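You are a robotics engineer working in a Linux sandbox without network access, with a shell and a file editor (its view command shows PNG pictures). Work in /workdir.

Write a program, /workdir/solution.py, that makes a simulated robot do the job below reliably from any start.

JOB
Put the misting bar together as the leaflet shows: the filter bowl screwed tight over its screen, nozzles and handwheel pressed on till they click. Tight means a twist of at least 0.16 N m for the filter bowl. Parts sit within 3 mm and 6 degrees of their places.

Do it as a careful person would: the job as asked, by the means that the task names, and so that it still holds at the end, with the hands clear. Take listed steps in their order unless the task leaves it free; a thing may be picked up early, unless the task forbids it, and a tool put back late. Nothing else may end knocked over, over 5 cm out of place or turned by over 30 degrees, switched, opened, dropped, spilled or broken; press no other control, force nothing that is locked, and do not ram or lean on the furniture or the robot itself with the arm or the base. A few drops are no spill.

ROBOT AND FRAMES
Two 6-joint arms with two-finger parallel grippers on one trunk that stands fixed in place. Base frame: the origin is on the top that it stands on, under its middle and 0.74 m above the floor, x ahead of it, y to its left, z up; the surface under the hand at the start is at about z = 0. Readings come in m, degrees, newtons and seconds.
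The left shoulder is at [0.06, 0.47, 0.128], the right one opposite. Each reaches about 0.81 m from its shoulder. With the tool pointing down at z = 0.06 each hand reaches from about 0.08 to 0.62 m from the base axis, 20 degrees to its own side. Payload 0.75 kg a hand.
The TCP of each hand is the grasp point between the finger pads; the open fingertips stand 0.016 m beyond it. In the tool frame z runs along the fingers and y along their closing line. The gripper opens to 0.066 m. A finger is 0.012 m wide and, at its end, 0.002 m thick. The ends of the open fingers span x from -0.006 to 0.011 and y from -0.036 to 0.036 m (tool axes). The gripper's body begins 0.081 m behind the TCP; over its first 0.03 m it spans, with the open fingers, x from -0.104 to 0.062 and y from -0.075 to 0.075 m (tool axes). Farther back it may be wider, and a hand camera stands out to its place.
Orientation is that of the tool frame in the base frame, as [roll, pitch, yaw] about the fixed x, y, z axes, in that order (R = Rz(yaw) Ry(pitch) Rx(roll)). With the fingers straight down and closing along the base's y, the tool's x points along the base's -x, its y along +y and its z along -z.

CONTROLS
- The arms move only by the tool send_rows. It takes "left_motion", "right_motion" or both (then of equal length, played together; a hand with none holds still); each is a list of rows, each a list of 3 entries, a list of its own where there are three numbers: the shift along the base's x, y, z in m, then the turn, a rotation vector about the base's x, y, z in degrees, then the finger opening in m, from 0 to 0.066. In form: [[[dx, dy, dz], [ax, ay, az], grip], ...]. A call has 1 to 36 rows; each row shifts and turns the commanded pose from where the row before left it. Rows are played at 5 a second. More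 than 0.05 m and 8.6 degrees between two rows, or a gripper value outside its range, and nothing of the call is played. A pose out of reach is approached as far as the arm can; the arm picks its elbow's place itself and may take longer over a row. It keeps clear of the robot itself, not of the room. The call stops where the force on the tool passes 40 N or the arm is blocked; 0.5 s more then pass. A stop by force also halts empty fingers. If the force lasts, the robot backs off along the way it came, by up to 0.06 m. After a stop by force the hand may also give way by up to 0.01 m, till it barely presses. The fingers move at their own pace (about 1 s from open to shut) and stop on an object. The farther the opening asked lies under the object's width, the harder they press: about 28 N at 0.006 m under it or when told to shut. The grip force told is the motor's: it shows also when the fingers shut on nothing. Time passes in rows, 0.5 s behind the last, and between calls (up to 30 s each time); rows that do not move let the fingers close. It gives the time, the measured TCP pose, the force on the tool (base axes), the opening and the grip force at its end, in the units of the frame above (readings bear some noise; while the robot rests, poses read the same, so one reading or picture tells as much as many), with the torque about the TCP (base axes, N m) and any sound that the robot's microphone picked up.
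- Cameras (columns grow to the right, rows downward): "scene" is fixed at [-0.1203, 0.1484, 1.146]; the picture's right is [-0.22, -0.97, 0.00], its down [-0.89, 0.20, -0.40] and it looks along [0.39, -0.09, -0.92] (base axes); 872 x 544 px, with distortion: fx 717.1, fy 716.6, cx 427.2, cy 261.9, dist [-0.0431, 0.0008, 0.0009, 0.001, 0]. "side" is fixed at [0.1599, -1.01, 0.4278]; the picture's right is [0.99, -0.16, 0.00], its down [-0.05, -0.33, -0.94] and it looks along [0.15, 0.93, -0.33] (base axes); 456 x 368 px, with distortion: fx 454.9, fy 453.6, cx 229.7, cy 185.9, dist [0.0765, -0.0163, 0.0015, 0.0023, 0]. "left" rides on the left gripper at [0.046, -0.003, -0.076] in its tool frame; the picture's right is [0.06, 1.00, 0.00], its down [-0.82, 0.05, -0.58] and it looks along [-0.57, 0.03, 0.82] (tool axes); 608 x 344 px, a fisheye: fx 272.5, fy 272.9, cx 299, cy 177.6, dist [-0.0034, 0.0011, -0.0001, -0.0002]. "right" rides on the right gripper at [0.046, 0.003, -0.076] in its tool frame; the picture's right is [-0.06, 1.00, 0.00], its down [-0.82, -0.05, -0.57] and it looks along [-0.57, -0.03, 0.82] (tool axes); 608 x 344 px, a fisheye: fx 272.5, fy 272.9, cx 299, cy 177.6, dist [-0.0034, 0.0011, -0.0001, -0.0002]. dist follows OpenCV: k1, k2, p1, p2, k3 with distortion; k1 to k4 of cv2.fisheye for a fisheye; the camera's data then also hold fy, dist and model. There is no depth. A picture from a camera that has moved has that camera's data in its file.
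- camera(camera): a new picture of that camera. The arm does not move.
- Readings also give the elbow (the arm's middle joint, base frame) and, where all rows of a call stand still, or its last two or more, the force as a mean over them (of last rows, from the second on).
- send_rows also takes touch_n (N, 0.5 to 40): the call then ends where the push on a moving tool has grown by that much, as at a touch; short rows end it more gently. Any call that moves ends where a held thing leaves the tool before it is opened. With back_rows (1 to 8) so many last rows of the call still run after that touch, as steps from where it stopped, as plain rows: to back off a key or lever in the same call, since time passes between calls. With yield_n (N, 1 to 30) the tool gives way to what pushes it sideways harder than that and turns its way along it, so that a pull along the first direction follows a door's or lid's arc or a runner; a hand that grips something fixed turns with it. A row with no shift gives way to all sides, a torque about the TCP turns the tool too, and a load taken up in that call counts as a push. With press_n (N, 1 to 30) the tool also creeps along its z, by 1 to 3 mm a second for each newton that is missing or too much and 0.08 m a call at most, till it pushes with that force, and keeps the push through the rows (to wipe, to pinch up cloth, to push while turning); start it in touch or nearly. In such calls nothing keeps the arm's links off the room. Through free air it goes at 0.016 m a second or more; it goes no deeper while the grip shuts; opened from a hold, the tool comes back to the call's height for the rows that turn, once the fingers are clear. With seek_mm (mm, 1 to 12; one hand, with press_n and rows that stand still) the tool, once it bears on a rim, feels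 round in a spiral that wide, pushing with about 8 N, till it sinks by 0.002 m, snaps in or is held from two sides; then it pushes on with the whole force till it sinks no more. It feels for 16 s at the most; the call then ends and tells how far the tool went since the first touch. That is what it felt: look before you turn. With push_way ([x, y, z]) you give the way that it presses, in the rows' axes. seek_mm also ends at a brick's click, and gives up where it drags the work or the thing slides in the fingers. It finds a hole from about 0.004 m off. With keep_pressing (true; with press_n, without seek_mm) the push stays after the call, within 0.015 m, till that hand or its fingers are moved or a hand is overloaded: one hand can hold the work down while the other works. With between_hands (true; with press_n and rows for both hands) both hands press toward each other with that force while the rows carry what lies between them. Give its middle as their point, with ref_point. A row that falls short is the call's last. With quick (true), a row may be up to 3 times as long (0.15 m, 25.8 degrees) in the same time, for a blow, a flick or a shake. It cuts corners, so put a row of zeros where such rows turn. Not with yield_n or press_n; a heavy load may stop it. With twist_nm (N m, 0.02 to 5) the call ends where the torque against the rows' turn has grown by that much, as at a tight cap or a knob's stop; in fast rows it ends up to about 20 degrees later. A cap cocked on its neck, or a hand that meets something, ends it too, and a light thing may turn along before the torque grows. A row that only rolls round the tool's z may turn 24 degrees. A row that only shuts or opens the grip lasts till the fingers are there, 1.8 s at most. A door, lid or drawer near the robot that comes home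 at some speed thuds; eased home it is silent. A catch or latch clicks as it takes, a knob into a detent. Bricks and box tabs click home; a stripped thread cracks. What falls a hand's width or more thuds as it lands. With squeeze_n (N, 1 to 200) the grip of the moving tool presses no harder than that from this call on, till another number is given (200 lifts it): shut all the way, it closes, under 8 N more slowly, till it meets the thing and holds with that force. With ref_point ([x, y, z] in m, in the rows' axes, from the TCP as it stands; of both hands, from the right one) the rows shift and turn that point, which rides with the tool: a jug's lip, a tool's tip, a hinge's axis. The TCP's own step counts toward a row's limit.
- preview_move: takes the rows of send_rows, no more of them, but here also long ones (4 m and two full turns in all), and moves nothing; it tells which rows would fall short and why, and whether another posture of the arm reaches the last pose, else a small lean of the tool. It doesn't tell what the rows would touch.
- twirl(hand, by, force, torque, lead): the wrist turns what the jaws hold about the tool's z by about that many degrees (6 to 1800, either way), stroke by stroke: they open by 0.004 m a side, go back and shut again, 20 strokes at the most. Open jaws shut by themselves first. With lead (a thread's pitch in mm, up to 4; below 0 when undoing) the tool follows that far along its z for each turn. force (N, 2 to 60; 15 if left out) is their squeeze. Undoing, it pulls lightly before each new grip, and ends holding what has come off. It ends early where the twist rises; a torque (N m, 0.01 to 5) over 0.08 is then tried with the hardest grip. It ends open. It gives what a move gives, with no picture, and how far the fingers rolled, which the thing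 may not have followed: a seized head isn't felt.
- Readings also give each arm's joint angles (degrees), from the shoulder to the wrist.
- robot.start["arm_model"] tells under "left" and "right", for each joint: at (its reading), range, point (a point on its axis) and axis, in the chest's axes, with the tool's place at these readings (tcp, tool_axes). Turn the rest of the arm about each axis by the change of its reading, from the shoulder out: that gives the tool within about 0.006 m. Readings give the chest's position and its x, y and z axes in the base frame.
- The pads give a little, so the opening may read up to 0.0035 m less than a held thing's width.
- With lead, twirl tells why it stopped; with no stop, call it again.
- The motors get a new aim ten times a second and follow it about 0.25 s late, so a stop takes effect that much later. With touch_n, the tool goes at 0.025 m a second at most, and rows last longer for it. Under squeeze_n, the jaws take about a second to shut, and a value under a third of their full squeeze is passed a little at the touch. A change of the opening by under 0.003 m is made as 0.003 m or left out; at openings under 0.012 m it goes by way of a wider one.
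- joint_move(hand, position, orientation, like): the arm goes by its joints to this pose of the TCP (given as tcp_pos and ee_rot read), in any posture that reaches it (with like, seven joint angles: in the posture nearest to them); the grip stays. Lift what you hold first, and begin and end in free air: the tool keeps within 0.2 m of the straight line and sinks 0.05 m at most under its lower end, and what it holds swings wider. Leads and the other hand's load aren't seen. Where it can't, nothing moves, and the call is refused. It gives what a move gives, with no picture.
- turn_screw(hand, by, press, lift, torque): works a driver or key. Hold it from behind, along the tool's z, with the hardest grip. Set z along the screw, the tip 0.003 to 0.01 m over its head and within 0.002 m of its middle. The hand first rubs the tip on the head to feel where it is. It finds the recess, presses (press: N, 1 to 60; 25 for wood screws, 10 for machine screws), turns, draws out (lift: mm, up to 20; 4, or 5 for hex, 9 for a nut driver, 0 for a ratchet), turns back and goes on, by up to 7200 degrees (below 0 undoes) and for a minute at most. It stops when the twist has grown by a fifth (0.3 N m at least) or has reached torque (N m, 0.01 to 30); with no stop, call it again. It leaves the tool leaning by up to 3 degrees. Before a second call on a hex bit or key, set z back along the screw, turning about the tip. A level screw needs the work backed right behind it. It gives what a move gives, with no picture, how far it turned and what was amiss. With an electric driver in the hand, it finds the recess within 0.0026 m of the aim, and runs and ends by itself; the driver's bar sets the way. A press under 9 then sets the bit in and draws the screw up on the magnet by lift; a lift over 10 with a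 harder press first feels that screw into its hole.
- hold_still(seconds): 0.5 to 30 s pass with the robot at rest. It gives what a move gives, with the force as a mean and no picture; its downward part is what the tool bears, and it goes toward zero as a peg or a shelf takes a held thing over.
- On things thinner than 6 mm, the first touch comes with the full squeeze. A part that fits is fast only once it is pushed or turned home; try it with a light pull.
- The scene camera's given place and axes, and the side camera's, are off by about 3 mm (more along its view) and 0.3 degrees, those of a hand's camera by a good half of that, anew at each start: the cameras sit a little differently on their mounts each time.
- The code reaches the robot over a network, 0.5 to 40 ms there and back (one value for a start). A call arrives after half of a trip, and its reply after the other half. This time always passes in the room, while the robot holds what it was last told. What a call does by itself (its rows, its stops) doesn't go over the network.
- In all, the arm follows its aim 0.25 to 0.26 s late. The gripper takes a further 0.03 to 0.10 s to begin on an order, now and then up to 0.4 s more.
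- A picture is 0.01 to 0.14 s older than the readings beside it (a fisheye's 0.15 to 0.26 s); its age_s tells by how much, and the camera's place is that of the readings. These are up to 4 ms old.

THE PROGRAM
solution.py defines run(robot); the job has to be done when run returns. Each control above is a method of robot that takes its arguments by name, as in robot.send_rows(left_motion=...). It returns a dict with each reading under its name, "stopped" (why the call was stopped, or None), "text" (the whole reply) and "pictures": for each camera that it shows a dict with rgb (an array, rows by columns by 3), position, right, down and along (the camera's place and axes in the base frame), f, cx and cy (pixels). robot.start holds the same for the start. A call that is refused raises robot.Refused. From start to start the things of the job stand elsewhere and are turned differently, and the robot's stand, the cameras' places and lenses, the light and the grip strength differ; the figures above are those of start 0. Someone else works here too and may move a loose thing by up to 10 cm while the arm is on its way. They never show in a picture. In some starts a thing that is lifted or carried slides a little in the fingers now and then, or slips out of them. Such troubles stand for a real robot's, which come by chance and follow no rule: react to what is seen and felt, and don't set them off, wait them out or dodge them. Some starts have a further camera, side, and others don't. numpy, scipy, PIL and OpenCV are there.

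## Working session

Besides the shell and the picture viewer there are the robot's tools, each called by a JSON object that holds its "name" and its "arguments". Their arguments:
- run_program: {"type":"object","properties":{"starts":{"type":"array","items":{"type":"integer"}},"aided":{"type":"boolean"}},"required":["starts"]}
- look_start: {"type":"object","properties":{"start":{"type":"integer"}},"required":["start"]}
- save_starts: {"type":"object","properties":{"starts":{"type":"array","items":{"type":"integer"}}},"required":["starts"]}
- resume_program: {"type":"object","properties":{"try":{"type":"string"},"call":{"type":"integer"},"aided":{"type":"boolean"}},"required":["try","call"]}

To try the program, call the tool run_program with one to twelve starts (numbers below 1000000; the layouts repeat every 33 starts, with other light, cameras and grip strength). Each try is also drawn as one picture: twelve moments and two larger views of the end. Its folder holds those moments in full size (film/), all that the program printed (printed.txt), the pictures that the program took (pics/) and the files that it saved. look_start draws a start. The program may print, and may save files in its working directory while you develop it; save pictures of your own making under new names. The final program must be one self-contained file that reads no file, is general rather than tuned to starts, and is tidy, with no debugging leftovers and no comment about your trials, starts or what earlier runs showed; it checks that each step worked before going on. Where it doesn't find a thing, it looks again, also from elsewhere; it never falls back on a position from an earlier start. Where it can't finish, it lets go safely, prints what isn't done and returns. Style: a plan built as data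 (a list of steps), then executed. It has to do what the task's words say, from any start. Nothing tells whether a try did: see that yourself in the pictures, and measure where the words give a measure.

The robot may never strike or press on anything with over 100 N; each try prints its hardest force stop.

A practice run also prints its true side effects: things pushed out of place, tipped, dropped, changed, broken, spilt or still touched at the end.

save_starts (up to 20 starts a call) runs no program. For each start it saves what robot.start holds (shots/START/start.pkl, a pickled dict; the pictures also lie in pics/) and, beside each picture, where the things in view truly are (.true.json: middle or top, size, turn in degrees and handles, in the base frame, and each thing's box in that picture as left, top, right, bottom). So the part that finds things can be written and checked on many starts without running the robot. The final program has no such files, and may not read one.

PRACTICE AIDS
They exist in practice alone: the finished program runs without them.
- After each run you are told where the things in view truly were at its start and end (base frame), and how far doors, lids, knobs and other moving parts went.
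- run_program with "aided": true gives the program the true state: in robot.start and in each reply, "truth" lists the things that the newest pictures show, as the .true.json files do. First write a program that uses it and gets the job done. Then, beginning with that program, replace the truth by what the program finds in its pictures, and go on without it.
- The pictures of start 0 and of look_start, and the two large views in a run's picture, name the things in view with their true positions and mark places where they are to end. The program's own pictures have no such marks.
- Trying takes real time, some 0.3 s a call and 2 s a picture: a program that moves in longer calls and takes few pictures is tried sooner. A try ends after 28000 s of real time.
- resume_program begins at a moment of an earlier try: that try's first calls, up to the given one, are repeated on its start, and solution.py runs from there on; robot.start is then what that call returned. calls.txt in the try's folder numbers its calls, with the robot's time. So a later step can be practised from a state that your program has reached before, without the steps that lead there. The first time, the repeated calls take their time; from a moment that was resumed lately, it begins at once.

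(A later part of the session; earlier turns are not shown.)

```bash
cd /workdir/dev; cat rig.py kinds.py
```

```text
from world import *

HANDS = ("left", "right")


class Trouble(Exception):
    """A step did not go as meant."""


class Gauge:
    """A Kalman filter for the joints' zero errors, the cameras' mounts and the pipe's place."""

    SLOT = {"left": 0, "right": 12, "scene": 24, "pipe": 30}

    def __init__(self, start, chains):
        self.chains, self.x = chains, np.zeros(36)
        self.mounts = {name: inv(chain.tool(chain.read(start, name))) @ View(start["pictures"][name]).given
                       for name, chain in chains.items()}
        arm = [np.diag(np.radians([1, 0.7, 1, 2.5, 2.5, 2.5]) ** 2), doubt_about([0, 0, 0], 0.25, 0.002)]
        self.cov = block_diag(*arm, *arm, doubt_about([0, 0, 0], 0.35, 0.004), np.zeros((6, 6)))
        self.pipe_guess = np.eye(4)

    def share(self, name, x, skip=0):
        first = self.SLOT[name] + skip
        return (self.x if x is None else x)[first:first + 6]

    def offsets(self, name, x=None):
        return self.share(name, x)

    def mount(self, name, x=None):
        return self.mounts[name] @ nudge(self.share(name, x, 6))

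    def pipe(self, x=None):
        return self.pipe_guess @ nudge(self.share("pipe", x))

    def camera(self, view, x=None):
        if view.name == "scene":
            return view.given @ nudge(self.share("scene", x))
        chain = self.chains[view.name]
        return chain.tool(view.read + self.offsets(view.name, x)) @ self.mount(view.name, x)

    def loosen_pipe(self, angle, shift, guess=None):
        """Allow for the pipe having turned (degrees) and slid (m) on the table, or begin anew from a guess."""
        if guess is not None:
            self.pipe_guess, self.x[30:], self.cov[30:], self.cov[:, 30:] = guess, 0, 0, 0
        self.cov[30:, 30:] += np.diag(np.array([1e-4, 1e-4, np.radians(angle), shift, shift, 1e-5]) ** 2)

    def slope(self, predict, origin, x):
        v = gap(origin, predict(x))
        return v, np.stack([gap(origin, predict(x + d)) - v for d in np.eye(36) * 1e-6], 1) / 1e-6

    def sight(self, view, solids, predict, blur, least, **how):
        """Fit solids to a picture where predict(x) expects them, and learn from the fit if it scores enough."""
        prior = predict(self.x)
        H = self.slope(predict, prior, self.x)[1]
        fit = locate(view, solids, prior, 2 * H @ self.cov @ H.T + 4 * blur, **how)
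        if fit.score >= least:
            soften = np.linalg.inv(np.eye(6) + fit.info @ blur)
            info, pull, x = soften @ fit.info, soften @ fit.pull, self.x
            for _ in range(2):
                v, H = self.slope(predict, fit.T, x)
                cov = np.linalg.solve(np.eye(36) + self.cov @ H.T @ info @ H, self.cov)
                x = self.x + cov @ H.T @ (pull - info @ (v + H @ (self.x - x)))
            self.x, self.cov = x, (cov + cov.T) / 2
        return fit


def between(A, B, shares):
    """Poses on the straight way from A to B."""
    w = rotvec(B[:3, :3] @ A[:3, :3].T)
    return np.array([pose(turn(w * s) @ A[:3, :3], A[:3, 3] + (B[:3, 3] - A[:3, 3]) * s) for s in shares])


class Arm:
    """Moves one arm to true postures, allowing for its joints' zero errors, give and friction."""

    GIVE = np.radians([0.2, 0.185, 0.17, 0.7, 0.8, 0.6])
    FRICTION = np.radians([0.24, 0.05, 0.15, 0.1, 0.12, 0.28])
    LOAD_FRICTION = np.radians([0, 0.11, 0.1, 0, 0, 0])
    WIDEST = 0.066

    def __init__(self, robot, name, gauge):
        self.robot, self.name, self.gauge, self.chain = robot, name, gauge, gauge.chains[name]
        self.side, self.trim, self.push = np.zeros(6), np.zeros(6), np.zeros(3)
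        self.grip, self.heard = self.WIDEST, ""
        self.note(robot.start)
        self.lose_aim()

    @property
    def q(self):
        return self.read + self.gauge.offsets(self.name)

    @property
    def tool(self):
        return self.chain.tool(self.q)

    @property
    def goal(self):
        return self.wanted + self.gauge.offsets(self.name)

    def note(self, reply):
        self.reply, self.read = reply, self.chain.read(reply, self.name)
        self.opening, self.force = reply[self.name + "_opening"], np.array(reply[self.name + "_ft_force"])
        self.heard += reply["text"]

    def lose_aim(self):
        """After a stop the commanded pose is known only roughly, till regain_aim sets it afresh."""
        self.aim, self.wanted, self.aim_known = self.chain.tool(self.read), self.read, False
        self.trim, self.push = np.zeros(6), np.zeros(3)

    def regain_aim(self):
        if not self.aim_known:
            self.side, self.trim = np.zeros(6), np.zeros(6)
            q = self.commands(self.read[None], self.side, np.zeros((1, 3)))[0]
            T = self.chain.tool(q)
            try:
                self.note(self.robot.joint_move(
                    hand=self.name, position=T[:3, 3].tolist(), like=np.degrees(np.insert(q, 2, 0)).tolist(),
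                    orientation=Rotation.from_matrix(T[:3, :3]).as_euler("xyz", degrees=True).tolist()))
            except self.robot.Refused:
                return
            self.aim, self.wanted, self.aim_known = T, self.read, not self.reply["stopped"]

    def commands(self, reads, sides, pushes):
        """The joint aims that bring the readings there while the tool pushes with these forces."""
        points, axes, T = self.chain.forward(reads)
        load = self.chain.weight(reads) - np.einsum("nji,ni->nj", np.cross(axes, T[:, None, :3, 3] - points), pushes)
        return reads - self.GIVE * load + sides * (self.FRICTION + self.LOAD_FRICTION * np.abs(load)) + self.trim

    def send(self, aims, rest=0, **how):
        """Play rows through these commanded poses, then so many rows at rest."""
        rows = []
        for T in aims:
            shift, w = T[:3, 3] - self.aim[:3, 3], np.degrees(rotvec(T[:3, :3] @ self.aim[:3, :3].T))
            n = 1 + int(max(np.linalg.norm(shift) / 0.049, np.linalg.norm(w) / 8.5))
            rows += [[(shift / n).tolist(), (w / n).tolist(), self.grip]] * n
            self.aim = T
        rows += [[[0, 0, 0], [0, 0, 0], self.grip]] * rest
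        for first in range(0, len(rows), 36):
            try:
                self.note(self.robot.send_rows(**{self.name + "_motion": rows[first:first + 36]}, **how))
                stopped = self.reply["stopped"]
            except self.robot.Refused as refusal:
                stopped = str(refusal)
            if stopped:
                self.lose_aim()
                raise Trouble(stopped)

    def follow(self, Q, push=(0, 0, 0), rest=2):
        """Go through true postures, one a row, while the tool's push changes evenly to the one given."""
        reads, sides = Q - self.gauge.offsets(self.name), []
        for step in np.diff(np.vstack([self.wanted, reads]), axis=0):
            self.side = np.where(np.abs(step) > 3e-4, np.sign(step), self.side)
            sides.append(self.side)
        pushes = np.linspace(self.push, push, len(Q) + 1)[1:]
        self.wanted, self.push = reads[-1], pushes[-1]
        self.send(self.chain.forward(self.commands(reads, np.array(sides), pushes))[2], rest)

    def swing(self, q, rest=2):
        """Go evenly in all joints, easing in and out."""
        start = self.goal
        rows = 2 + int(np.linalg.norm((q - start) * [14, 14, 13, 9, 10, 9]))
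        self.trim = self.trim * 0.7 ** (rows - 2)
        share = np.linspace(0, 1, rows + 1)[1:, None]
        self.follow(start + (q - start) * (share - 0.1 * np.sin(2 * np.pi * share)), rest=rest)

    def slide(self, T, step=0.012, push=(0, 0, 0), rest=2):
        """Take the tool along a straight line, by at most so much a row."""
        start = self.chain.tool(self.goal)
        v = gap(start, T)
        rows = 1 + int(max(np.linalg.norm(v[3:]) / step, np.linalg.norm(v[:3]) * 0.2 / step,
                           np.linalg.norm(push - self.push) / 5))
        Q, room = self.chain.inverse(between(start, T, np.linspace(0, 1, rows + 1)[1:]))
        if room.min() < -0.1 or np.abs(np.diff(np.vstack([self.goal, Q]), axis=0)).max() > 0.8:
            raise Trouble("the way leaves the arm's reach")
        self.follow(Q, push, rest)

    def miss(self, point):
        """How far a point of the tool (in its frame) lies from where it is wanted."""
        return apply(self.tool, point) - apply(self.chain.tool(self.goal), point)

    def settle(self, point, way=-UP, near=0.9 * MM):
        """Bring that point of the tool onto its line of approach. The joints stick in small moves, so each try backs
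        off and comes in again."""
        T = self.chain.tool(self.goal)
        for _ in range(5):
            miss = self.miss(point)
            if np.linalg.norm(miss - 0.6 * way * (miss @ way)) < near:
                break
            change = -0.6 * np.linalg.pinv(self.chain.jacobian(self.q), 0.02)[:, 3:] @ miss
            self.trim = self.trim + change
            if abs(change[0]) > 3e-4:
                self.side = np.r_[np.sign(change[0]), self.side[1:]]
            self.follow(self.chain.inverse([pose(p=-way * back * MM) @ T for back in (6, 12, 12, 6, 0)])[0])

    def fingers_to(self, opening, **how):
        self.grip = float(np.clip(opening, 0, self.WIDEST))
        self.send([], rest=2, **how)
from world import *


class Kind:
    """A sort of part. bulk: rods (radius, from, to) that cover it; grips: (height, width, depth of the pads' middle in
    the tool's z), all in mm from its foot."""

    def __init__(self, name, colour, profile, creases, bulk, grips):
        self.name, self.colour, self.profile, self.creases = name, colour, profile, creases
        self.bulk, self.grips = bulk, grips
        self.solids = self.solids_at(np.eye(4))
        self.length, self.radius = np.ptp(self.solids[0].z), self.solids[0].r.max()
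        self.middle = UP * self.length / 2

    def solids_at(self, T):
        return [Lathe(self.profile, T, self.creases)]

    def rods(self, T):
        return [rod(radius, z0, z1, T) for radius, z0, z1 in self.bulk]

    def balls(self, T):
        balls = [(0, 0, z, radius) for radius, z0, z1 in self.bulk
                 for z in np.linspace(z0 + radius / 2, z1 - radius / 2, 1 + int((z1 - z0) / radius))]
        return carried(T[None], np.array(balls) * MM)[0]


def plain(colour, *points):
    return [(r, z, colour) for r, z in points]


WHEEL = Kind("handwheel", RED,
             plain(RED, (0, 12), (4.5, 12), (4.5, 0), (10.6, 0), (10.6, 15.3), (19.3, 15.3), (19.3, 24.7), (0, 27)),
             [2, 3, 5, 6], [(11, 0, 16), (20, 15, 27)], [(20.5, 39, 11)])
SCREEN = Kind("filter screen", BLUE,
              [(8.6, 9, BLUE), (8.6, 0, BLUE), (12.5, 0, BLUE), (12.5, 9, BLUE), (12, 9, MESH), (12, 27.7, BLUE),
               (12.5, 27.7, BLUE), (12.5, 30.7, BLUE), (12, 30.7, MESH), (12, 49.4, BLUE), (12.5, 49.4, BLUE),
               (12.5, 58, BLUE), (8.6, 58, BLUE), (8.6, 49.4, MESH), (8.6, 9, NONE)],
              [1, 2, 3, 6, 7, 10, 11, 12, 13], [(13, 0, 58)], [(53, 25, 13)])
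BOWL = Kind("filter bowl", BLUE,
            [(0, 14, CLEAR), (18, 14, BLUE), (18, 0, BLUE), (21.7, 0, BLUE), (21.7, 13.4, BLUE), (20.4, 13.4, CLEAR),
             (20.4, 60.5, CLEAR), (18, 63, CLEAR), (0, 63, NONE)],
            [2, 3, 4, 6], [(22, 0, 63)], [(36, 41, 11)])
RISER = Kind("riser", BLACK,
             plain(BLACK, (0, 0), (3.5, 0), (5.7, 5), (5.7, 26), (8.3, 26), (8.3, 33), (5.8, 33), (5.8, 78), (4.9, 78),
                   (4.9, 86), (2.8, 90), (0, 90)),
             [1, 2, 4, 5, 7, 10], [(6, 0, 90), (8.5, 26, 33)], [(42, 12, 11)])
NOZZLE = Kind("nozzle", ORANGE,
              plain(ORANGE, (0, 12), (5, 12), (5, 2), (6.4, 0), (9.9, 0), (9.9, 15.1), (2.7, 21.3), (2.7, 26),
                    (6.9, 29.5), (6.9, 30), (0, 30)),
              [3, 4, 5, 9], [(10, 0, 17), (7, 17, 30)], [(8.5, 20, 11)])
KINDS = (WHEEL, SCREEN, BOWL, RISER, NOZZLE)


class Part:
    """A loose part and its pose: in the base frame, or in the tool's while it is held."""

    def __init__(self, kind, T):
        self.kind, self.T = kind, T

    @property
    def middle(self):
        return apply(self.T, self.kind.middle)
```

```bash
cd /workdir/dev; cat bench.py grasp.py dbg.py aid.py e5.py mk.sh
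```

```text
from rig import *
from kinds import *

PARKED = np.radians([0, -25, 95, 0, 80, 0])


def pointing(heading, lean=0.0, cant=0.0):
    """The tool's axes: fingers down, leant toward the heading and canted sideways (degrees), its camera behind."""
    return Rotation.from_euler("ZYX", [heading, -lean, cant], degrees=True).as_matrix() @ np.diag([-1.0, 1, -1])


def shifted(T, shift):
    return pose(p=shift) @ T


def cover(view, X):
    """Leave what lies behind these points (camera's frame) out of the picture."""
    X = X[X[:, 2] > 0] if view.fisheye else X
    if len(X) > 2:
        outline = cv2.convexHull(np.clip(view.project(X), -3000, 3000).round().astype(np.int32))
        cv2.fillConvexPoly(view.free, outline, 0)
        cv2.polylines(view.free, [outline], True, 0, 4)


class Bench:
    """What is known of the table and the arms, and how to move and look there."""

    def __init__(self, robot):
        self.robot = robot
        self.gauge = Gauge(robot.start, {name: Chain(robot.start, name) for name in HANDS})
        self.arms = [Arm(robot, name, self.gauge) for name in HANDS]
        self.held = {name: None for name in HANDS}
        self.loose, self.fitted, self.floors, self.things = [], {}, [TABLE], []
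        self.rng = np.random.default_rng(0)

    def other(self, arm):
        return self.arms[1 - self.arms.index(arm)]

    def pipe_obstacles(self, but=None):
        T = self.gauge.pipe()
        things = [Prism([-168, -45, 0], [183, 45, 9], T), Prism([-182, -17, 0], [180, 17, 46], T),
                  rod(16, 0, 55, T @ at(STEM)), rod(9, 0, 80, T @ at(STEM)), rod(23, 0, 68, T @ at(HEAD))]
        things += [rod(11, 0, 71, T @ at(x)) for x in SOCKETS]
        return things + [r for name, part in self.fitted.items() if name != but for r in part.kind.rods(T @ part.T)]

    def obstacles(self, arm, but=None):
        """All that this arm has to keep clear of, other than the floors and its own stand."""
        other = self.other(arm)
        limbs = arm_balls(other.chain, other.q, hand_balls(other.opening)[:16])[0]
        things = [rod(r, -r, r, at(x, y, z)) for x, y, z, r in limbs / MM] + stand(other.chain)
        things += [r for part in self.loose if part is not but for r in part.kind.rods(part.T)]
        return things + FIXTURES + self.things + self.pipe_obstacles(but)

    def room(self, arm, Q, balls, obstacles):
        """The arm's clearance in each posture, with these balls on its tool."""
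        body = arm_balls(arm.chain, Q, balls)
        own = np.linalg.norm(body[:, 13:29, None, :3] - body[:, None, :9, :3], axis=3) - body[:, 13:29, None, 3] - 0.03
        return np.minimum.reduce([clearance(body, obstacles), clearance(body[:, 9:], stand(arm.chain)), own.min((1, 2))])

    def load(self, arm):
        """Balls for the gripper and what it holds."""
        part = self.held[arm.name]
        return np.vstack([hand_balls(arm.opening)] + ([part.kind.balls(part.T)] if part else []))

    def travel(self, arm, goal):
        """Go to a posture through free air."""
        balls, obstacles, start = self.load(arm), self.obstacles(arm) + self.floors, arm.goal
        ends = np.array([start, goal])
        at_ends = self.room(arm, ends, balls, obstacles)

        def is_free(a, b):
            Q = np.linspace(a, b, 3 + int(np.abs(b - a).max() / 0.03))
            away = np.linalg.norm((Q[:, None] - ends) * [1, 1, 1, 0.5, 0.5, 0.25], axis=2)
            return (self.room(arm, Q, balls, obstacles) >= np.minimum(0.02, (at_ends + 0.06 * away).min(1) - MM)).all()

        path = ends if is_free(start, goal) else None
        if path is None:
            lifts = [shifted(T, [0, 0, h]) for T in arm.chain.forward(ends)[2] for h in (0.03, 0.07, 0.12, 0.18)]
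            Q = np.vstack([arm.chain.inverse(lifts)[0], PARKED])
            pairs = self.rng.integers(len(Q), size=(2, 50))
            Q = np.vstack([Q, np.where(self.rng.random((50, 6)) < 0.5, Q[pairs[0]], Q[pairs[1]])])
            Q = Q[(arm.chain.room(Q) > 0) & (self.room(arm, Q, balls, obstacles) > 0.01)]
            path = route(start, goal, Q, is_free)
        if path is None:
            raise Trouble("no free way for the %s arm" % arm.name)
        for q in path[1:]:
            arm.swing(q, rest=2 if np.array_equal(q, goal) else 0)
            if not arm.aim_known and self.room(arm, arm.q, balls, obstacles)[0] > 0.02:
                arm.regain_aim()

    def rise(self, arm, least=0.0):
        """Lift the tool straight up, by at least so much, till it is in free air or nothing more is gained."""
        T = arm.chain.tool(arm.goal)
        ups = np.array([shifted(T, UP * h) for h in np.arange(0, 0.145, 0.01)])
        Q, slack = arm.chain.inverse(ups)
        room = self.room(arm, Q, self.load(arm), self.obstacles(arm) + self.floors)
        worth = np.minimum(room, 0.02) + np.minimum(np.arange(len(Q)) * 0.01 - least, 0) - 1e-4 * np.arange(len(Q))
        best = np.where(np.minimum.accumulate(slack) > -0.02, worth, -np.inf).argmax()
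        if best:
            arm.slide(ups[best])

    def park(self, arm):
        if np.abs(arm.goal - PARKED).max() > 0.1:
            self.travel(arm, PARKED)

    def picture(self, name):
        view = prepare(View(self.robot.camera(camera=name)["pictures"][name]))
        view.name = name
        if name in HANDS:
            view.read = self.gauge.chains[name].inverse(view.given @ inv(self.gauge.mounts[name]))[0][0]
        return view

    def cover_fingers(self, view, arm):
        for hull in fingers(arm.opening, inv(self.gauge.mount(arm.name))):
            a, b = (hull.corners[i] for i in np.triu_indices(len(hull.corners), 1))
            cover(view, np.vstack([a + (b - a) * t for t in np.linspace(0, 1, 5)]))
        view.slopes.clear()

    def sight_fingers(self, view, arm):
        return self.gauge.sight(view, fingers(arm.opening), lambda x: inv(self.gauge.mount(arm.name, x)),
                                doubt_about([0, 0, 0], 0.15, 0.4 * MM), 0.4, up=-UP)

    def sight_pipe(self, view, least=0.42):
        solids = PIPE + [s for part in self.fitted.values() for s in part.kind.solids_at(part.T)]
        eye = apply(inv(self.gauge.pipe()), self.gauge.camera(view)[:3, 3])
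        return self.gauge.sight(view, solids, lambda x: inv(self.gauge.camera(view, x)) @ self.gauge.pipe(x),
                                doubt_about(eye, 0.08, 0.3 * MM), least)

    def viewpoint(self, arm, point, distance, axes, costs):
        """The cheapest free posture whose camera has the point well in view, for one of these tool axes."""
        T = np.array([pose(R, point - R @ [0.012, 0, distance]) for R in axes])
        Q, slack = arm.chain.inverse(T)
        room = self.room(arm, Q, self.load(arm), self.obstacles(arm) + self.floors)
        cost = np.where((slack > 0.05) & (room > 0.012) & (np.abs(Q[:, 3]) < 2.4), costs - 10 * room, np.inf)
        return Q[cost.argmin()] if np.isfinite(cost.min()) else None

    def look_from(self, arm, point, distance, twist=0, lean=0, cant=0):
        """A posture for looking at a point as nearly as may be with this twist, lean and cant of the tool."""
        way = point - arm.chain.shoulder
        heading = np.degrees(np.arctan2(way[1], way[0]))
        tries = np.array([(a, b, c) for a in (0, -25, 25, -50, 50, -90, 90) for b in (0, -15, 15, 30, 45)
                          for c in (0, -20, 20)])
        axes = [pointing(heading + twist + a, lean + b, cant + c) for a, b, c in tries]
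        for more in (0, 0.04, 0.09):
            q = self.viewpoint(arm, point, distance + more, axes, np.abs(tries) @ [0.005, 0.015, 0.015])
            if q is not None:
                return q
        return None
from bench import *

SPINS = np.array([about_z(a) for a in np.radians(np.arange(0, 360, 10))])


def hold(grip, slant):
    """The tool's pose in a part's frame; slant is the angle (degrees) of the fingers from the part's axis."""
    height, _, depth = grip
    a = np.radians(slant)
    R = np.array([[-np.cos(a), 0, np.sin(a)], [0, 1, 0], [-np.sin(a), 0, -np.cos(a)]])
    return pose(R, (UP * height - R @ [3, 0, depth]) * MM)


def backed(T, distance):
    return T @ pose(p=[0, 0, -distance])


def rate_poses(bench, arm, ways, balls, obstacles):
    """A cost for each tool pose, given the poses on its way in (ways[0] are the poses themselves); infinite where the
    arm cannot go. Room, level jaws and easy joints count for a pose."""
    Q, slack = arm.chain.inverse(ways)
    Q, slack = Q.reshape(len(ways), -1, 6), slack.reshape(len(ways), -1).min(0)
    cost = np.full(len(slack), np.inf)
    k = np.flatnonzero((slack > 0.04) & (np.abs(Q[..., 3]).max(0) < 2.75) & (np.ptp(Q, axis=0).max(1) < 0.7))
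    if len(k):
        k = k[clearance(carried(ways[0][k], balls), bench.floors) > 0]
    if len(k):
        room = bench.room(arm, Q[:, k].reshape(-1, 6), balls, obstacles).reshape(len(ways), -1).min(0)
        strain = 0.15 * Q[0, k, 3] ** 2 + 0.04 * Q[0, k, 5] ** 2 + 0.4 * np.exp(-slack[k] / 0.15)
        cost[k] = np.where(room > 0, 2.5 * np.exp(-room / 0.005) + strain + 8 * ways[0][k, 2, 1] ** 2, np.inf)
    return cost
from bench import *
import pickle, traceback, time
np.set_printoptions(linewidth=200,suppress=True,precision=2)
def toolR(yaw=0,pitch=0,roll=0): return Rotation.from_euler('ZYX',[yaw,-pitch,roll],degrees=True).as_matrix()@np.diag([-1.,1,-1])
OUT=open('out.txt','w')
def say(*a): print(*a,file=OUT,flush=True)
LOG=[]
def keep(tag,view,b,**k):
    LOG.append(dict(tag=tag,name=view.name,pic=dict(rgb=view.rgb,f=view.f[0],fy=view.f[1],cx=view.c[0],cy=view.c[1],dist=view.dist[:5],model='fisheye' if view.fisheye else '',right=view.given[:3,0],down=view.given[:3,1],along=view.given[:3,2],position=view.given[:3,3]),
        cam=b.gauge.camera(view),mount=b.gauge.mount(view.name) if view.name in HANDS else None,pipe=b.gauge.pipe(),opening={a.name:a.opening for a in b.arms},**k))
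def dump(): pickle.dump(LOG,open('log.pkl','wb'))
from dbg import *
def tpose(t,kind=None):
    R=Rotation.from_euler('z',t['yaw'],degrees=True).as_matrix()
    return pose(R,[*t['centre'][:2],0])
def aided_setup(b):
    tr=b.robot.start['truth']; b.truth=tr
    t=[t for t in tr if t['name']=='misting pipe'][0]; b.truepipe=tpose(t); b.gauge.loosen_pipe(1.5,.006,tpose(t))
    for t in tr:
        if t['name']=='parts board':
            T=tpose(t); b.floors.append(Prism([-110,-100,0],[110,100,8],T))
            if t['centre'][1]<0: b.things+=[rod(11,0,24,T@at(x,45)) for x in (-78,-26,26,78)]
        if t['name']=='seed cloth': b.things.append(Prism([-110,-50,0],[110,50,75],pose(p=[*t['centre'][:2],0])))
        for k in KINDS:
            if k.name in t["name"]: b.loose.append(Part(k,pose(p=np.array(t['centre'])-k.middle)))
    b.things.append(Prism([0,-230,0],[200,230,270],at(480)))
def calibrate(b,arm):
    s=1 if arm.name=='left' else -1
    for x,d,tw,lean,cant in ((-90,.17,0,0,0),(-110,.12,60,15,0),(0,.13,20,45,0),(-60,.12,-50,10,15),(-130,.1,30,0,-15)):
        p=apply(b.gauge.pipe(),[s*x*MM,0,.06]); q=b.look_from(arm,p,d,s*tw,lean,s*cant)
        if q is None: say('no view'); continue
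        b.travel(arm,q); v=b.picture(arm.name); f0=b.sight_fingers(v,arm); b.cover_fingers(v,arm); T0=inv(b.gauge.camera(v))@b.gauge.pipe(); f=b.sight_pipe(v); keep('cal',v,b)
        say(arm.name,'fing %.2f pipe %.2f'%(f0.score,f.score),gap(T0,f.T)*np.repeat([57.3,1000],3),np.degrees(b.gauge.offsets(arm.name)),gap(b.truepipe,b.gauge.pipe())*np.repeat([57.3,1000],3))
def grasp_pose(kind,lean,grip=0):
    h,w,d=kind.grips[grip]; a=np.radians(lean); z=np.array([np.sin(a),0,-np.cos(a)]); y=np.array([0,1.,0]); R=np.stack([np.cross(y,z),y,z],1)
    return pose(R,(np.array([0,0,h])-R@[3,0,d])*MM)
def st(arm,tag=''):
    r=arm.reply; n=arm.name
    say(tag,'tool',arm.tool[:3,3]*1000,'miss',arm.miss([0,0,.012])*1000,'F',arm.force,'mean',r.get(n+'_mean force'),'open %.1f'%(arm.opening*1000),r[n+'_grasp_force'],'dq',np.degrees(arm.read-arm.wanted),[l for l in arm.heard.split('\n') if not any(l.startswith(x) for x in ('left','right','time_s','chest','truth')) and l]); arm.heard=''
def run(robot):
    try: main(robot)
    except Exception: say(traceback.format_exc())
    dump()
from aid import *
from grasp import *
def see(b,a,part,cov,tag):
    v=b.picture(a.name); b.cover_fingers(v,a); C=b.gauge.camera(v)
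    f=locate(v,part.kind.solids,inv(C)@part.T,cov,up=part.T[2,:3]); W=C@f.T
    say(tag,part.kind.name,'%.2f'%f.score,gap(part.T,W)*np.repeat([57.3,1000],3)); part.T=W; keep(tag,v,b,kind=part.kind.name,T=f.T)
def inhand(b,a,tag='held'):
    part=b.held[a.name]; v=b.picture(a.name); b.cover_fingers(v,a); M=b.gauge.mount(a.name)
    D=doubt_about([.003,0,.011],[.7,4,1.5],np.array([.0015,.0004,.0015])); A=np.zeros((6,6)); Ti=inv(part.T); A[:3,:3]=A[3:,3:]=Ti[:3,:3]; A[3:,:3]=np.cross(np.eye(3),Ti[:3,3])@Ti[:3,:3]
    f=locate(v,part.kind.solids,inv(M)@part.T,A@D@A.T,up=(a.tool@part.T)[2,:3],others=fingers(a.opening,Ti)); W=M@f.T
    say(tag,part.kind.name,'%.2f n=%d'%(f.score,f.count),gap(part.T,W)*np.repeat([57.3,1000],3)); part.T=W; keep(tag,v,b,kind=part.kind.name,T=f.T); return v
def truth(b,name):
    r=b.robot.camera(camera='scene'); say('  truth',[(t['centre'],t.get('tilt'),t['yaw']) for t in r['truth'] if name in t['name'] or 'pipe' in t['name']])
def pick(b,a,part,slant,squeeze=200):
    k=part.kind; G=hold(k.grips[0],slant); T=part.T@SPINS@G; w=min(.066,(k.grips[0][1]+16)*MM)
    c=rate_poses(b,a,np.array([backed(T,d) for d in (0,.03,.07)]),hand_balls(w),b.obstacles(a,part)); i=c.argmin(); say('pick cost',c[i]); assert np.isfinite(c[i])
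    G=SPINS[i]@G; a.grip=.066
    b.travel(a,a.chain.inverse(backed(part.T@G,.06+(.04 if k is RISER else .02 if k is BOWL else 0)))[0][0])
    lying=abs(part.T[2,2])<.5
    see(b,a,part,doubt_about(k.middle,[1,4,.01] if lying else [.3,.3,.01],np.array([.002,.002,.002] if lying else [.004,.004,.0005])),'pre')
    a.grip=w; a.slide(backed(part.T@G,.012)); a.slide(part.T@G,step=.005); st(a,'at grasp')
    T0=a.tool; a.fingers_to(0,squeeze_n=squeeze); st(a,'shut')
    part.T=inv(a.tool)@part.T; part.T[1,3]-=apply(part.T,[0,0,k.grips[0][0]*MM])[1]; b.held[a.name]=part; b.loose.remove(part)
    b.rise(a,.03); st(a,'lifted'); inhand(b,a)
def put(b,a,seat,entry,pushes,name):
    part=b.held[a.name]; k=part.kind; S=b.gauge.pipe()@seat; T=S@SPINS@inv(part.T)
    c=rate_poses(b,a,np.array([T,shifted(T,[0,0,entry+.03]),backed(T,.05)]),hand_balls(a.opening+.01),b.obstacles(a,name)); i=c.argmin(); say('put cost',c[i]); assert np.isfinite(c[i])
    def at_h(h): return shifted(b.gauge.pipe()@seat@SPINS[i]@inv(part.T),[0,0,h])
    b.travel(a,a.chain.inverse(at_h(entry+.03))[0][0]); v=inhand(b,a,'hover')
    C=inv(b.gauge.mount(a.name))@part.T; cover(v,carried(C[None],np.array([(r*np.cos(t)*MM,r*np.sin(t)*MM,z*MM,0) for r,z0,z1 in k.bulk for z in (z0,z1) for t in np.arange(12)*np.pi/6]))[0,:,:3]); v.slopes.clear()
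    P0=b.gauge.pipe(); C0=b.gauge.camera(v); b.gauge.loosen_pipe(.2,.0005); f=b.sight_pipe(v); say('pipe %.2f'%f.score,gap(inv(C0)@P0@seat,inv(b.gauge.camera(v))@b.gauge.pipe()@seat)*np.repeat([57.3,1000],3))
    foot=part.T[:3,3]
    a.slide(at_h(entry+.003)); a.settle(foot); st(a,'above')
    def rep(tag):
        st(a,tag); say('     foot rel seat',apply(inv(b.gauge.pipe()@seat),apply(a.tool,foot))*1000)
    for h in (entry-.003,entry/2,0): a.slide(at_h(h),step=.003); rep('h=%.1f'%(h*1000))
    for F in pushes: a.slide(at_h(0),push=-UP*F,rest=3); rep('F=%d'%F)
    T=a.tool; a.slide(at_h(max(0,apply(inv(b.gauge.pipe()@seat),apply(a.tool,foot))[2])),push=np.zeros(3)); rep('eased')
def release(b,a,seat,name,back=.05):
    part=b.held[a.name]; a.fingers_to(min(.066,a.opening+.014)); st(a,'open'); a.slide(backed(a.chain.tool(a.goal),back))
    b.held[a.name]=None; part.T=seat; b.fitted[name]=part
    v=b.picture(a.name); keep('done',v,b,kind=part.kind.name,T=inv(b.gauge.camera(v))@b.gauge.pipe()@seat); truth(b,part.kind.name)
def begin(robot):
    b=Bench(robot); aided_setup(b)
    b.gauge.x,b.gauge.cov,b.gauge.pipe_guess,b.gauge.mounts=pickle.load(open('/workdir/runs/012_start0/gauge.pkl','rb'))
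    for a in b.arms: a.regain_aim(); b.park(a)
    return b
def main(robot):
    b=begin(robot); L,R=b.arms; get=lambda k:[p for p in b.loose if p.kind is k]
    pick(b,L,get(SCREEN)[0],0,15); put(b,L,at(HEAD,0,55),.013,(4,8,12),'screen'); release(b,L,at(HEAD,0,55),'screen')
    b.fitted.pop('screen')
    pick(b,L,get(BOWL)[0],0); put(b,L,at(HEAD,0,62),.055,(3,),'bowl'); truth(b,'bowl')
    for k in range(3):
        r=robot.twirl(hand='left',by=360,force=15,torque=.2,lead=2); L.note(r); st(L,'twirl'); say([l for l in r['text'].split('\n') if 'torque' in l],r['stopped']); truth(b,'bowl')
    L.lose_aim(); L.grip=.066; release(b,L,at(HEAD,0,56),'bowl',.06); b.rise(L); b.park(L)
    pick(b,R,get(RISER)[1],0); put(b,R,at(SOCKETS[1],0,45),.026,(5,10,15,20,25),'riser'); release(b,R,at(SOCKETS[1],0,45),'riser',.07); b.rise(R); b.park(R)
#!/bin/bash
# usage: mk.sh mod1 mod2 ... -> solution.py
cd /workdir/dev
python3 - "$@" <<'PY'
import sys,re
out=[]
for m in sys.argv[1:]:
    s=open(m+'.py').read()
    s=re.sub(r'^from \w+ import \*\n','',s,flags=re.M)
    out.append(s.strip('\n')+'\n')
open('/workdir/solution.py','w').write('\n\n'.join(out))
PY
python3 -m py_compile /workdir/solution.py
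```

```bash
cd /workdir/dev; cat tools.py show.py; cat ../runs/014_start0/out.txt; ls ../runs/014_start0 ../runs; cat ../runs/014_start0/calls.txt | tail -80 | cut -c1-150
```

```text
from bench import *
import pickle
def rpy(e): return Rotation.from_euler('xyz',e,degrees=True).as_matrix()
def toolT(r,h): return pose(rpy(r[h+'_ee_rot']),r[h+'_tcp_pos'])
def overlay(view,T,S,s=3,others=(),im=None,col=(0,0,255),pitch=2.0,gamma=1):
    e=Outline(view,S,T,others=others,pitch=pitch)
    uv=view.project(apply(T,e.P))
    if im is None: im=cv2.resize((255*(view.rgb[:,:,::-1]/255.)**gamma).astype('uint8'),None,fx=s,fy=s,interpolation=cv2.INTER_CUBIC)
    for u,v in (uv+.5)*s-.5: cv2.circle(im,(int(round(u)),int(round(v))),1 if s>1.5 else 0,col,-1)
    return im
def geofit(G,free,build,items,reaches=(5,3,2,2),sig=3.0,verbose=True):
    """items: dicts view,T,prior,cov,(others),(arg),(group): pictures of one group share the pose."""
    G0=dict(G); n=len(free)
    for reach in reaches:
        groups={}
        for k,it in enumerate(items):
            S=build(G,it.get('arg')); T=it['T']; eye=inv(T)[:3,3]
            step=max(1.2*MM,4*np.linalg.norm(eye)/it['view'].f[0])
            e=Outline(it['view'],S,T,step=step,others=it['others'](T) if 'others' in it else (),up=it.get('up',UP))
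            if len(e.P)<12: continue
            uv,J=e.pixels(T); off,plain=e.measure(uv,reach)
            A=np.einsum('ni,nij->nj',e.normal,J); B=np.zeros((len(off),n))
            P0=np.vstack([s.edges(eye,step)[0] for s in S])
            for j,name in enumerate(free):
                for d in (.0011,-.0011):
                    P=np.vstack([s.edges(eye,step)[0] for s in build({**G,name:G[name]+d},it.get('arg'))])
                    if P.shape==P0.shape:
                        B[:,j]=np.einsum('nj,nj->n',A[:,3:],P[e.index]-e.P)/d; break
            groups.setdefault(it.get('group',k),[]).append((it,A,B,off,plain*np.minimum(e.size*2,1)))
        dg=np.zeros(n); V={g:np.zeros(6) for g in groups}
        for width in (.6*reach,.4*reach,.3*reach):
            H=np.eye(n)/sig**2; b=-np.array([G[f]-G0[f] for f in free])/sig**2; keep={}; R=[]
            for g,l in groups.items():
                A,B,off,tr=[np.concatenate([x[i] for x in l]) for i in (1,2,3,4)]; it=l[0][0]
                r=off-A@V[g]-B@dg; w=tr/(1+(r/width)**2)**2; K=np.linalg.inv(it['cov']); R.append((w@r**2,w.sum(),len(w)))
                Haa=A.T@(A*w[:,None])+K; Hab=A.T@(B*w[:,None]); ba=A.T@(w*off)-K@gap(it['prior'],it['T'])
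                H+=B.T@(B*w[:,None])-Hab.T@np.linalg.solve(Haa,Hab); b+=B.T@(w*off)-Hab.T@np.linalg.solve(Haa,ba); keep[g]=(Haa,Hab,ba)
            dg=np.linalg.solve(H,b)
            for g,(Haa,Hab,ba) in keep.items(): V[g]=np.linalg.solve(Haa,ba-Hab@dg)
        for j,f in enumerate(free): G[f]+=dg[j]
        for g,l in groups.items():
            for x in l: x[0]['T']=x[0]['T']@nudge(V[g])
        R=np.sum(R,0)
        if verbose: print('reach',reach,'rms %.2f inl %.2f'%(np.sqrt(R[0]/R[1]),R[1]/R[2]))
    sd=np.sqrt(np.diag(np.linalg.inv(H)))
    print(', '.join('%s=%.2f'%(f,G[f])+('(?%.1f)'%s if s>.3 else '') for f,s in zip(free,sd)))
    return G
def unlog(d,hide=True):
    v=prepare(View(d['pic'])); v.name=d['name']
    if hide and v.name in HANDS:
        for hull in fingers(d['opening'][v.name],inv(d['mount'])):
            a,b=(hull.corners[i] for i in np.triu_indices(len(hull.corners),1)); cover(v,np.vstack([a+(b-a)*t for t in np.linspace(0,1,5)]))
    return v
def zoom(v,T,S,centre,w=130,h=130,s=3,gamma=.8,**k):
    im=overlay(v,T,S,s=s,gamma=gamma,col=(0,255,0),pitch=3,**k); u,vv=((v.project(apply(T,centre)))*s).astype(int); im=np.pad(im,((900,900),(900,900),(0,0)))
    return im[vv+900-h*s//2:vv+900+h*s//2,u+900-w*s//2:u+900+w*s//2]
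def sheet(ims,n,name='a.png'):
    ims=list(ims)
    while len(ims)%n: ims.append(ims[0]*0)
    cv2.imwrite(name,np.vstack([np.hstack(ims[k:k+n]) for k in range(0,len(ims),n)]))
np.set_printoptions(linewidth=200,suppress=True,precision=2)
from tools import *
import sys,glob
run=glob.glob('../runs/%s*'%sys.argv[1])[0]; L=pickle.load(open(run+'/log.pkl','rb')); K={k.name:k for k in KINDS}
idx=[int(x) for x in sys.argv[2].split(',')] if len(sys.argv)>2 and sys.argv[2]!='all' else [i for i,d in enumerate(L) if 'kind' in d]
W=int(sys.argv[3]) if len(sys.argv)>3 else 190; s=2 if W>130 else 3; ims=[]
for i in idx:
    d=L[i]; v=unlog(d,False); k=K[d['kind']]
    im=zoom(v,d['T'],k.solids,k.middle,W,W,s,gamma=.7).copy(); cv2.putText(im,'%d %s'%(i,d['tag']),(2,16),0,.6,(0,255,255),2); ims.append(im)
sheet(ims,max(1,1560//(W*s)))
pick cost 1.4406439507376363
pre filter screen 0.60 [-0.3  -0.12  0.    4.31 -2.94  0.74]
at grasp tool [431.29 265.    73.92] miss [-1.42  0.01 -0.8 ] F [-0.5 -0.9  1.3] mean [0.35, -0.41, 0.72] open 41.0 0.1 dq [ 0.08 -0.01  0.18  0.02  0.05 -0.24] []
shut tool [431.5  264.8   73.83] miss [-1.2  -0.21 -0.89] F [ 0.8 -0.8  1.5] mean [0.07, -0.01, 1.17] open 24.8 13.3 dq [ 0.08 -0.01  0.19  0.04 -0.05 -0.24] []
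lifted tool [431.95 264.78 213.18] miss [-0.73 -0.23 -1.54] F [ 0.8  0.4 -1.7] mean [0.03, 0.36, -0.92] open 24.8 12.6 dq [ 0.06 -0.07  0.4   0.03 -0.27 -0.34] []
held filter screen 0.69 n=161 [ 0.8  -0.48 -0.    0.59  0.4   0.53]
put cost 0.013136748759909063
hover filter screen 0.61 n=161 [-0.55  0.1   0.03  0.23 -0.99 -0.92]
pipe 0.88 [-0.01  0.   -0.08 -0.07  0.19  0.01]
above tool [309.62  73.03 136.1 ] miss [ 0.17  0.28 -0.41] F [ 0.4 -0.3  0.8] mean [-0.46, -0.48, 0.97] open 24.7 12.5 dq [ 0.08 -0.06  0.18 -0.25 -0.18  0.2 ] []
h=10.0 tool [309.15  73.01 131.82] miss [-0.32  0.24  1.31] F [0.1 0.1 2.6] mean [-0.31, -0.21, 2.89] open 24.7 13.1 dq [ 0.08 -0.19  0.04 -0.15  0.06  0.19] []
     foot rel seat [-0.25 -0.14 11.3 ]
h=6.5 tool [309.01  72.95 128.93] miss [-0.44  0.15  1.91] F [-0.7  0.2  4.4] mean [-0.52, -0.12, 4.21] open 24.7 13.0 dq [ 0.08 -0.31  0.13 -0.1  -0.04  0.18] []
     foot rel seat [-0.03 -0.26  8.39]
h=0.0 tool [309.11  72.64 123.91] miss [-0.34 -0.19  3.39] F [-0.4  0.5  5.5] mean [-0.71, 0.29, 4.69] open 24.7 13.3 dq [ 0.07 -0.41 -0.01 -0.06  0.05  0.17] []
     foot rel seat [ 0.44 -0.14  3.36]
F=4 tool [309.11  72.64 123.91] miss [-0.34 -0.19  3.39] F [-1.3  0.4  8.3] mean [-0.99, 0.82, 7.77] open 24.7 12.8 dq [ 0.07 -0.41 -0.01 -0.06  0.05  0.17] []
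     foot rel seat [ 0.44 -0.14  3.36]
F=8 tool [309.13  72.53 123.89] miss [-0.32 -0.31  3.37] F [-0.8  0.4 10.5] mean [-0.9, 1.14, 10.99] open 24.7 13.3 dq [ 0.08 -0.42  0.02 -0.06 -0.01  0.18] []
     foot rel seat [ 0.61 -0.11  3.34]
F=12 tool [309.25  72.55 123.89] miss [-0.23 -0.31  3.38] F [-1.   0.6 11.5] mean [-0.73, 0.69, 11.34] open 24.7 12.8 dq [-0.02 -0.42  0.01  0.15 -0.02  0.  ] []
     foot rel seat [ 0.71 -0.19  3.35]
eased tool [308.8   73.36 125.3 ] miss [-0.72  0.55  1.43] F [-0.5  0.2 -0.1] mean [-1.06, 0.58, -1.89] open 24.7 12.6 dq [-0.04 -0.3   0.19  0.17  0.01 -0.  ] []
     foot rel seat [-0.44 -0.78  4.77]
open tool [309.47  72.58 124.93] miss [-0.02 -0.27  1.07] F [ 0.8 -0.6 -1.4] mean [0.07, -0.89, -0.47] open 38.7 0.0 dq [-0.05 -0.26  0.2   0.16 -0.29 -0.01] []
  truth [([0.309, 0.015, 0.04], 0, -86.0), ([0.304, 0.077, 0.086], 0, 91.0)]
pick cost 0.007349580213238205
pre filter bowl 0.72 [ 0.06 -0.13 -0.    3.98 -2.42  0.29]
at grasp tool [437.59 357.81  55.95] miss [0.91 1.26 0.16] F [0.  0.3 1.3] mean [0.57, 0.51, 0.59] open 56.7 0.0 dq [-0.3   0.01 -0.04  0.19 -0.07 -0.26] []
shut tool [437.54 357.23  55.87] miss [0.88 0.75 0.08] F [ 0.2 -0.4  1.9] mean [0.34, 0.07, 2.68] open 40.9 27.4 dq [-0.04  0.03 -0.06 -0.22 -0.08  0.22] []
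lifted tool [435.88 357.65  94.6 ] miss [-0.88  1.21 -1.19] F [ 0.5  0.5 -2.2] mean [0.1, -0.05, -1.43] open 40.9 28.0 dq [-0.02  0.15  0.03 -0.23  0.24  0.27] []
held filter bowl 0.71 n=127 [ 0.28  0.1  -0.02  0.58  0.09 -1.2 ]
put cost 0.025876327766247608
hover filter bowl 0.60 n=132 [-0.39 -1.34 -0.   -0.17 -0.02  2.34]
pipe 0.89 [-0.   -0.01 -0.    0.19 -0.09 -0.08]
above tool [308.68  73.01 165.75] miss [-0.65  0.04 -0.11] F [ 0.7 -0.7  0.7] mean [0.33, -0.28, 0.26] open 40.7 26.7 dq [ 0.02 -0.29  0.48  0.09 -0.44 -0.04] []
h=52.0 tool [308.88  72.98 159.34] miss [-0.45  0.02 -0.52] F [ 0.8 -0.9  1.1] mean [0.28, -0.26, 0.26] open 40.7 27.5 dq [ 0.01 -0.22  0.44  0.09 -0.44 -0.05] []
     foot rel seat [ 0.09 -0.43 51.47]
h=27.5 tool [308.6   73.41 135.17] miss [-0.73  0.44 -0.19] F [0.  0.  1.1] mean [-0.28, 0.01, 0.55] open 40.7 26.9 dq [ 0.01 -0.34  0.58  0.09 -0.49 -0.04] []
     foot rel seat [-0.34 -0.67 27.29]
h=0.0 tool [308.85  74.16 110.82] miss [-0.45  1.19  2.96] F [-0.8  2.1 10.7] mean [0.69, 0.64, 10.24] open 40.5 27.1 dq [-0.02 -0.61  0.4  -0.03 -0.1  -0.04] []
     foot rel seat [-1.07 -0.27  2.94]
F=3 tool [308.85  74.16 110.84] miss [-0.45  1.18  2.98] F [-0.9  1.3  8.9] mean [0.1, 1.43, 10.26] open 40.5 26.7 dq [-0.02 -0.64  0.45 -0.03 -0.16 -0.04] []
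     foot rel seat [-1.03 -0.25  2.96]
eased tool [308.47  74.36 113.78] miss [-0.87  1.45  2.97] F [-0.3 -0.1 -1.9] mean [0.02, 0.6, -4.4] open 40.5 27.4 dq [ 0.   -0.46  0.17 -0.01  0.3  -0.04] []
     foot rel seat [-1.5  -0.77  5.93]
  truth [([0.309, 0.015, 0.04], 0, -86.0), ([0.304, 0.078, 0.097], 0, 139.0)]
twirl tool [306.58  76.82 106.14] miss [-2.7   3.58 -4.67] F [ 0.6 -2.  -0.4] mean [1.3, -1.91, -1.07] open 61.6 0.0 dq [-0.21 -1.74  3.71  0.59 -3.46  0.74] ['fingers rolled: 360.0', 'strokes: 4']
['left_ft_torque: [0.03, 0.02, 0.03]', 'right_ft_torque: [0.04, 0.08, -0.04]'] None
  truth [([0.309, 0.015, 0.04], 0, -86.0), ([0.304, 0.078, 0.093], 0, 138.0)]
twirl tool [306.35  77.41  95.12] miss [ -2.86   4.1  -15.69] F [ 0.2 -1.2  0. ] mean [1.17, -1.76, -0.94] open 61.6 0.1 dq [-0.19 -1.53  5.56  0.5  -5.91  2.25] ['fingers rolled: 360.0', 'strokes: 4']
['left_ft_torque: [0.02, 0.02, 0.03]', 'right_ft_torque: [0.01, 0.02, 0.01]'] None
  truth [([0.309, 0.015, 0.04], 0, -86.0), ([0.304, 0.078, 0.091], 0, 139.0)]
twirl tool [306.05  77.72  84.75] miss [ -3.11   4.35 -26.06] F [-0.2 -0.6 -0.1] mean [0.29, -0.3, -0.62] open 61.6 0.0 dq [-0.17 -1.29  7.25  0.49 -8.28  4.15] ['fingers rolled: 360.0', 'strokes: 4']
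['left_ft_torque: [0.0, -0.01, 0.05]', 'right_ft_torque: [-0.01, 0.02, -0.01]'] None
  truth [([0.309, 0.015, 0.04], 0, -86.0), ([0.304, 0.078, 0.089], 0, 141.0)]
open tool [306.25  77.43  84.77] miss [ 0.21 -0.32  0.01] F [ 0.3 -0.2 -0.6] mean [0.59, -0.8, -0.21] open 65.5 0.1 dq [ 0.    0.   -0.   -0.01 -0.1  -0.1 ] []
  truth [([0.309, 0.015, 0.04], 0, -86.0), ([0.304, 0.078, 0.089], 0, 141.0)]
pick cost 0.25354780333297877
pre riser 0.57 [-0.02  0.11  0.    0.03 -1.12  0.07]
at grasp tool [ 434.37 -293.88   61.47] miss [-0.73 -0.81  0.39] F [-0.2 -0.1  0.6] mean [0.34, -0.15, 0.95] open 28.1 0.1 dq [ 0.03 -0.26  0.32 -0.2  -0.15 -0.01] []
shut tool [ 434.66 -294.49   60.87] miss [-0.46 -1.41 -0.2 ] F [0.2 1.5 2.5] mean [-0.08, 0.14, 1.73] open 10.6 27.9 dq [-0.1  -0.16  0.3  -0.1  -0.15 -0.37] []
lifted tool [ 433.62 -294.97   99.14] miss [-1.53 -1.9  -1.93] F [-0.6 -0.5 -1.8] mean [-0.05, 0.44, -1.1] open 10.6 27.9 dq [-0.09 -0.18  0.66 -0.12 -0.35 -0.42] []
held riser 0.45 n=79 [10.5  -0.04 -0.17  0.56  7.84 -3.48]
put cost 0.20514614243188564
hover riser 0.73 n=60 [-7.6  -0.35 -0.05 -0.36 -7.17  2.83]
pipe 0.89 [-0.03 -0.    0.06 -0.51 -0.09  0.  ]
above tool [314.23 -31.16 128.2 ] miss [-0.42 -0.29 -0.77] F [-1.6 -2.9 -0.5] mean [-1.45, -3.19, -0.99] open 10.6 28.6 dq [ 0.12 -0.13  0.37 -0.23 -0.29  0.11] []
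h=23.0 tool [313.54 -31.45 121.81] miss [-1.16 -0.6  -1.16] F [-0.8 -0.1  0.6] mean [-0.29, -0.49, 0.41] open 10.6 28.1 dq [ 0.11 -0.09  0.37 -0.08 -0.13  0.11] []
     foot rel seat [ 0.64 -1.21 21.84]
h=13.0 tool [314.16 -30.68 118.02] miss [-0.49  0.23  5.06] F [-0.3 -1.4  8.5] mean [-0.48, -1.26, 8.74] open 10.6 27.9 dq [ 0.13 -0.37 -0.34 -0.17  0.47  0.09] []
     foot rel seat [-0.35 -0.26 18.05]
h=0.0 tool [314.7  -30.01 109.41] miss [0.13 1.03 9.46] F [ 0.4 -1.4 10.6] mean [-0.12, -0.74, 11.17] open 10.6 28.2 dq [ 0.11 -0.91 -0.27 -0.15  0.24  0.11] []
     foot rel seat [-1.55  0.67  9.42]
F=5 tool [314.61 -30.29 106.22] miss [0.04 0.77 6.27] F [ 0.4 -0.2 11.1] mean [0.41, -0.34, 11.04] open 10.6 28.4 dq [ 0.1  -0.9   0.34 -0.16 -0.46  0.07] []
     foot rel seat [-1.33  0.61  6.23]
F=10 tool [314.64 -30.23 105.22] miss [0.05 0.79 5.26] F [ 0.8 -0.9 11. ] mean [0.22, -1.04, 10.38] open 10.6 27.9 dq [ 0.11 -0.7   0.2  -0.17 -0.32  0.07] []
     foot rel seat [-1.23  0.55  5.23]
F=15 tool [314.61 -30.1  102.83] miss [0.01 0.89 2.87] F [ 2.6  1.8 11.7] mean [2.14, 1.64, 11.39] open 10.6 28.3 dq [ 0.12 -0.47  0.26 -0.17 -0.45  0.08] []
     foot rel seat [-1.23  0.44  2.84]
F=20 tool [314.75 -30.26  99.9 ] miss [ 0.13  0.68 -0.06] F [ 0.9  1.7 16.9] mean [1.94, 1.75, 16.74] open 10.6 27.9 dq [ 0.12 -0.21  0.38 -0.23 -0.62  0.09] []
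     foot rel seat [-0.86  0.5  -0.08]
F=25 tool [314.83 -30.27  99.19] miss [ 0.21  0.66 -0.77] F [ 1.6  2.4 20.1] mean [1.45, 1.97, 20.59] open 10.6 27.4 dq [ 0.11 -0.12  0.36 -0.24 -0.62  0.08] []
     foot rel seat [-0.78  0.55 -0.79]
eased tool [314.83 -30.27  99.19] miss [ 0.21  0.66 -0.77] F [2.  2.6 5. ] mean [2.07, 2.38, 4.35] open 10.6 27.8 dq [ 0.11 -0.12  0.36 -0.24 -0.62  0.08] []
     foot rel seat [-0.78  0.55 -0.79]
open tool [314.83 -30.27  99.19] miss [ 0.21  0.66 -0.77] F [0.5 1.2 0. ] mean [0.09, 0.22, 0.71] open 24.7 0.1 dq [ 0.11 -0.12  0.36 -0.24 -0.62  0.08] []
  truth [([0.309, 0.015, 0.04], 0, -86.0), ([0.433, -0.238, 0.053], 0, -90.0), ([0.312, -0.033, 0.092], 1, 64.0), ([0.433, -0.342, 0.053], 0, -90.0), ([0.433, -0.394, 0.053], 0, -90.0)]
../runs:
003_start0
004_start0
004_start14
004_start2
004_start4
004_start7
004_start9
005_start0
006_start0
006_start2
006_start40
007_start0
007_start2
007_start40
008_start0
008_start2
008_start40
009_start2
010_start2
011_start2
012_start0
013_start0
014_start0

../runs/014_start0:
calls.txt
film
film.png
log.pkl
out.txt
pics
printed.txt
solution.py
7 14.7 s send_rows
8 16.2 s send_rows
9 17.9 s send_rows
10 21.2 s send_rows
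11 21.3 s camera
12 23.3 s send_rows
13 31.0 s send_rows
14 32.5 s send_rows
15 32.5 s camera
16 34.2 s send_rows
17 35.5 s send_rows
18 36.8 s send_rows
19 38.3 s send_rows
20 39.6 s send_rows
21 41.0 s send_rows
22 42.3 s send_rows
23 43.8 s send_rows
24 44.9 s send_rows
25 46.8 s send_rows
26 46.9 s camera
27 46.9 s camera
28 50.2 s send_rows
29 53.1 s send_rows
30 53.1 s camera
31 55.3 s send_rows
32 56.8 s send_rows
33 58.6 s send_rows
34 60.4 s send_rows
35 60.4 s camera
36 63.3 s send_rows
37 66.6 s send_rows
38 66.6 s camera
39 68.2 s send_rows
40 70.1 s send_rows
41 71.5 s send_rows
42 74.2 s send_rows
43 77.1 s send_rows
44 78.4 s send_rows
45 79.5 s send_rows
46 79.6 s camera
47 110.1 s twirl
48 110.1 s camera
49 140.3 s twirl
50 140.3 s camera
51 170.4 s twirl
52 170.4 s camera
53 171.4 s send_rows
54 173.3 s send_rows
55 173.3 s camera
56 173.3 s camera
57 174.5 s send_rows
58 179.4 s send_rows
59 180.1 s joint_move
60 185.7 s send_rows
61 185.7 s camera
62 188.3 s send_rows
63 189.8 s send_rows
64 190.9 s send_rows
65 192.6 s send_rows
66 192.6 s camera
67 195.3 s send_rows
68 196.9 s send_rows
69 204.2 s send_rows
70 204.2 s camera
71 205.9 s send_rows
72 207.2 s send_rows
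73 208.9 s send_rows
74 210.8 s send_rows
75 212.3 s send_rows
76 213.9 s send_rows
77 215.4 s send_rows
78 216.9 s send_rows
79 218.4 s send_rows
80 220.6 s send_rows
81 222.5 s send_rows
82 224.6 s send_rows
83 224.7 s camera
84 224.7 s camera
85 225.8 s send_rows
86 231.3 s send_rows
```

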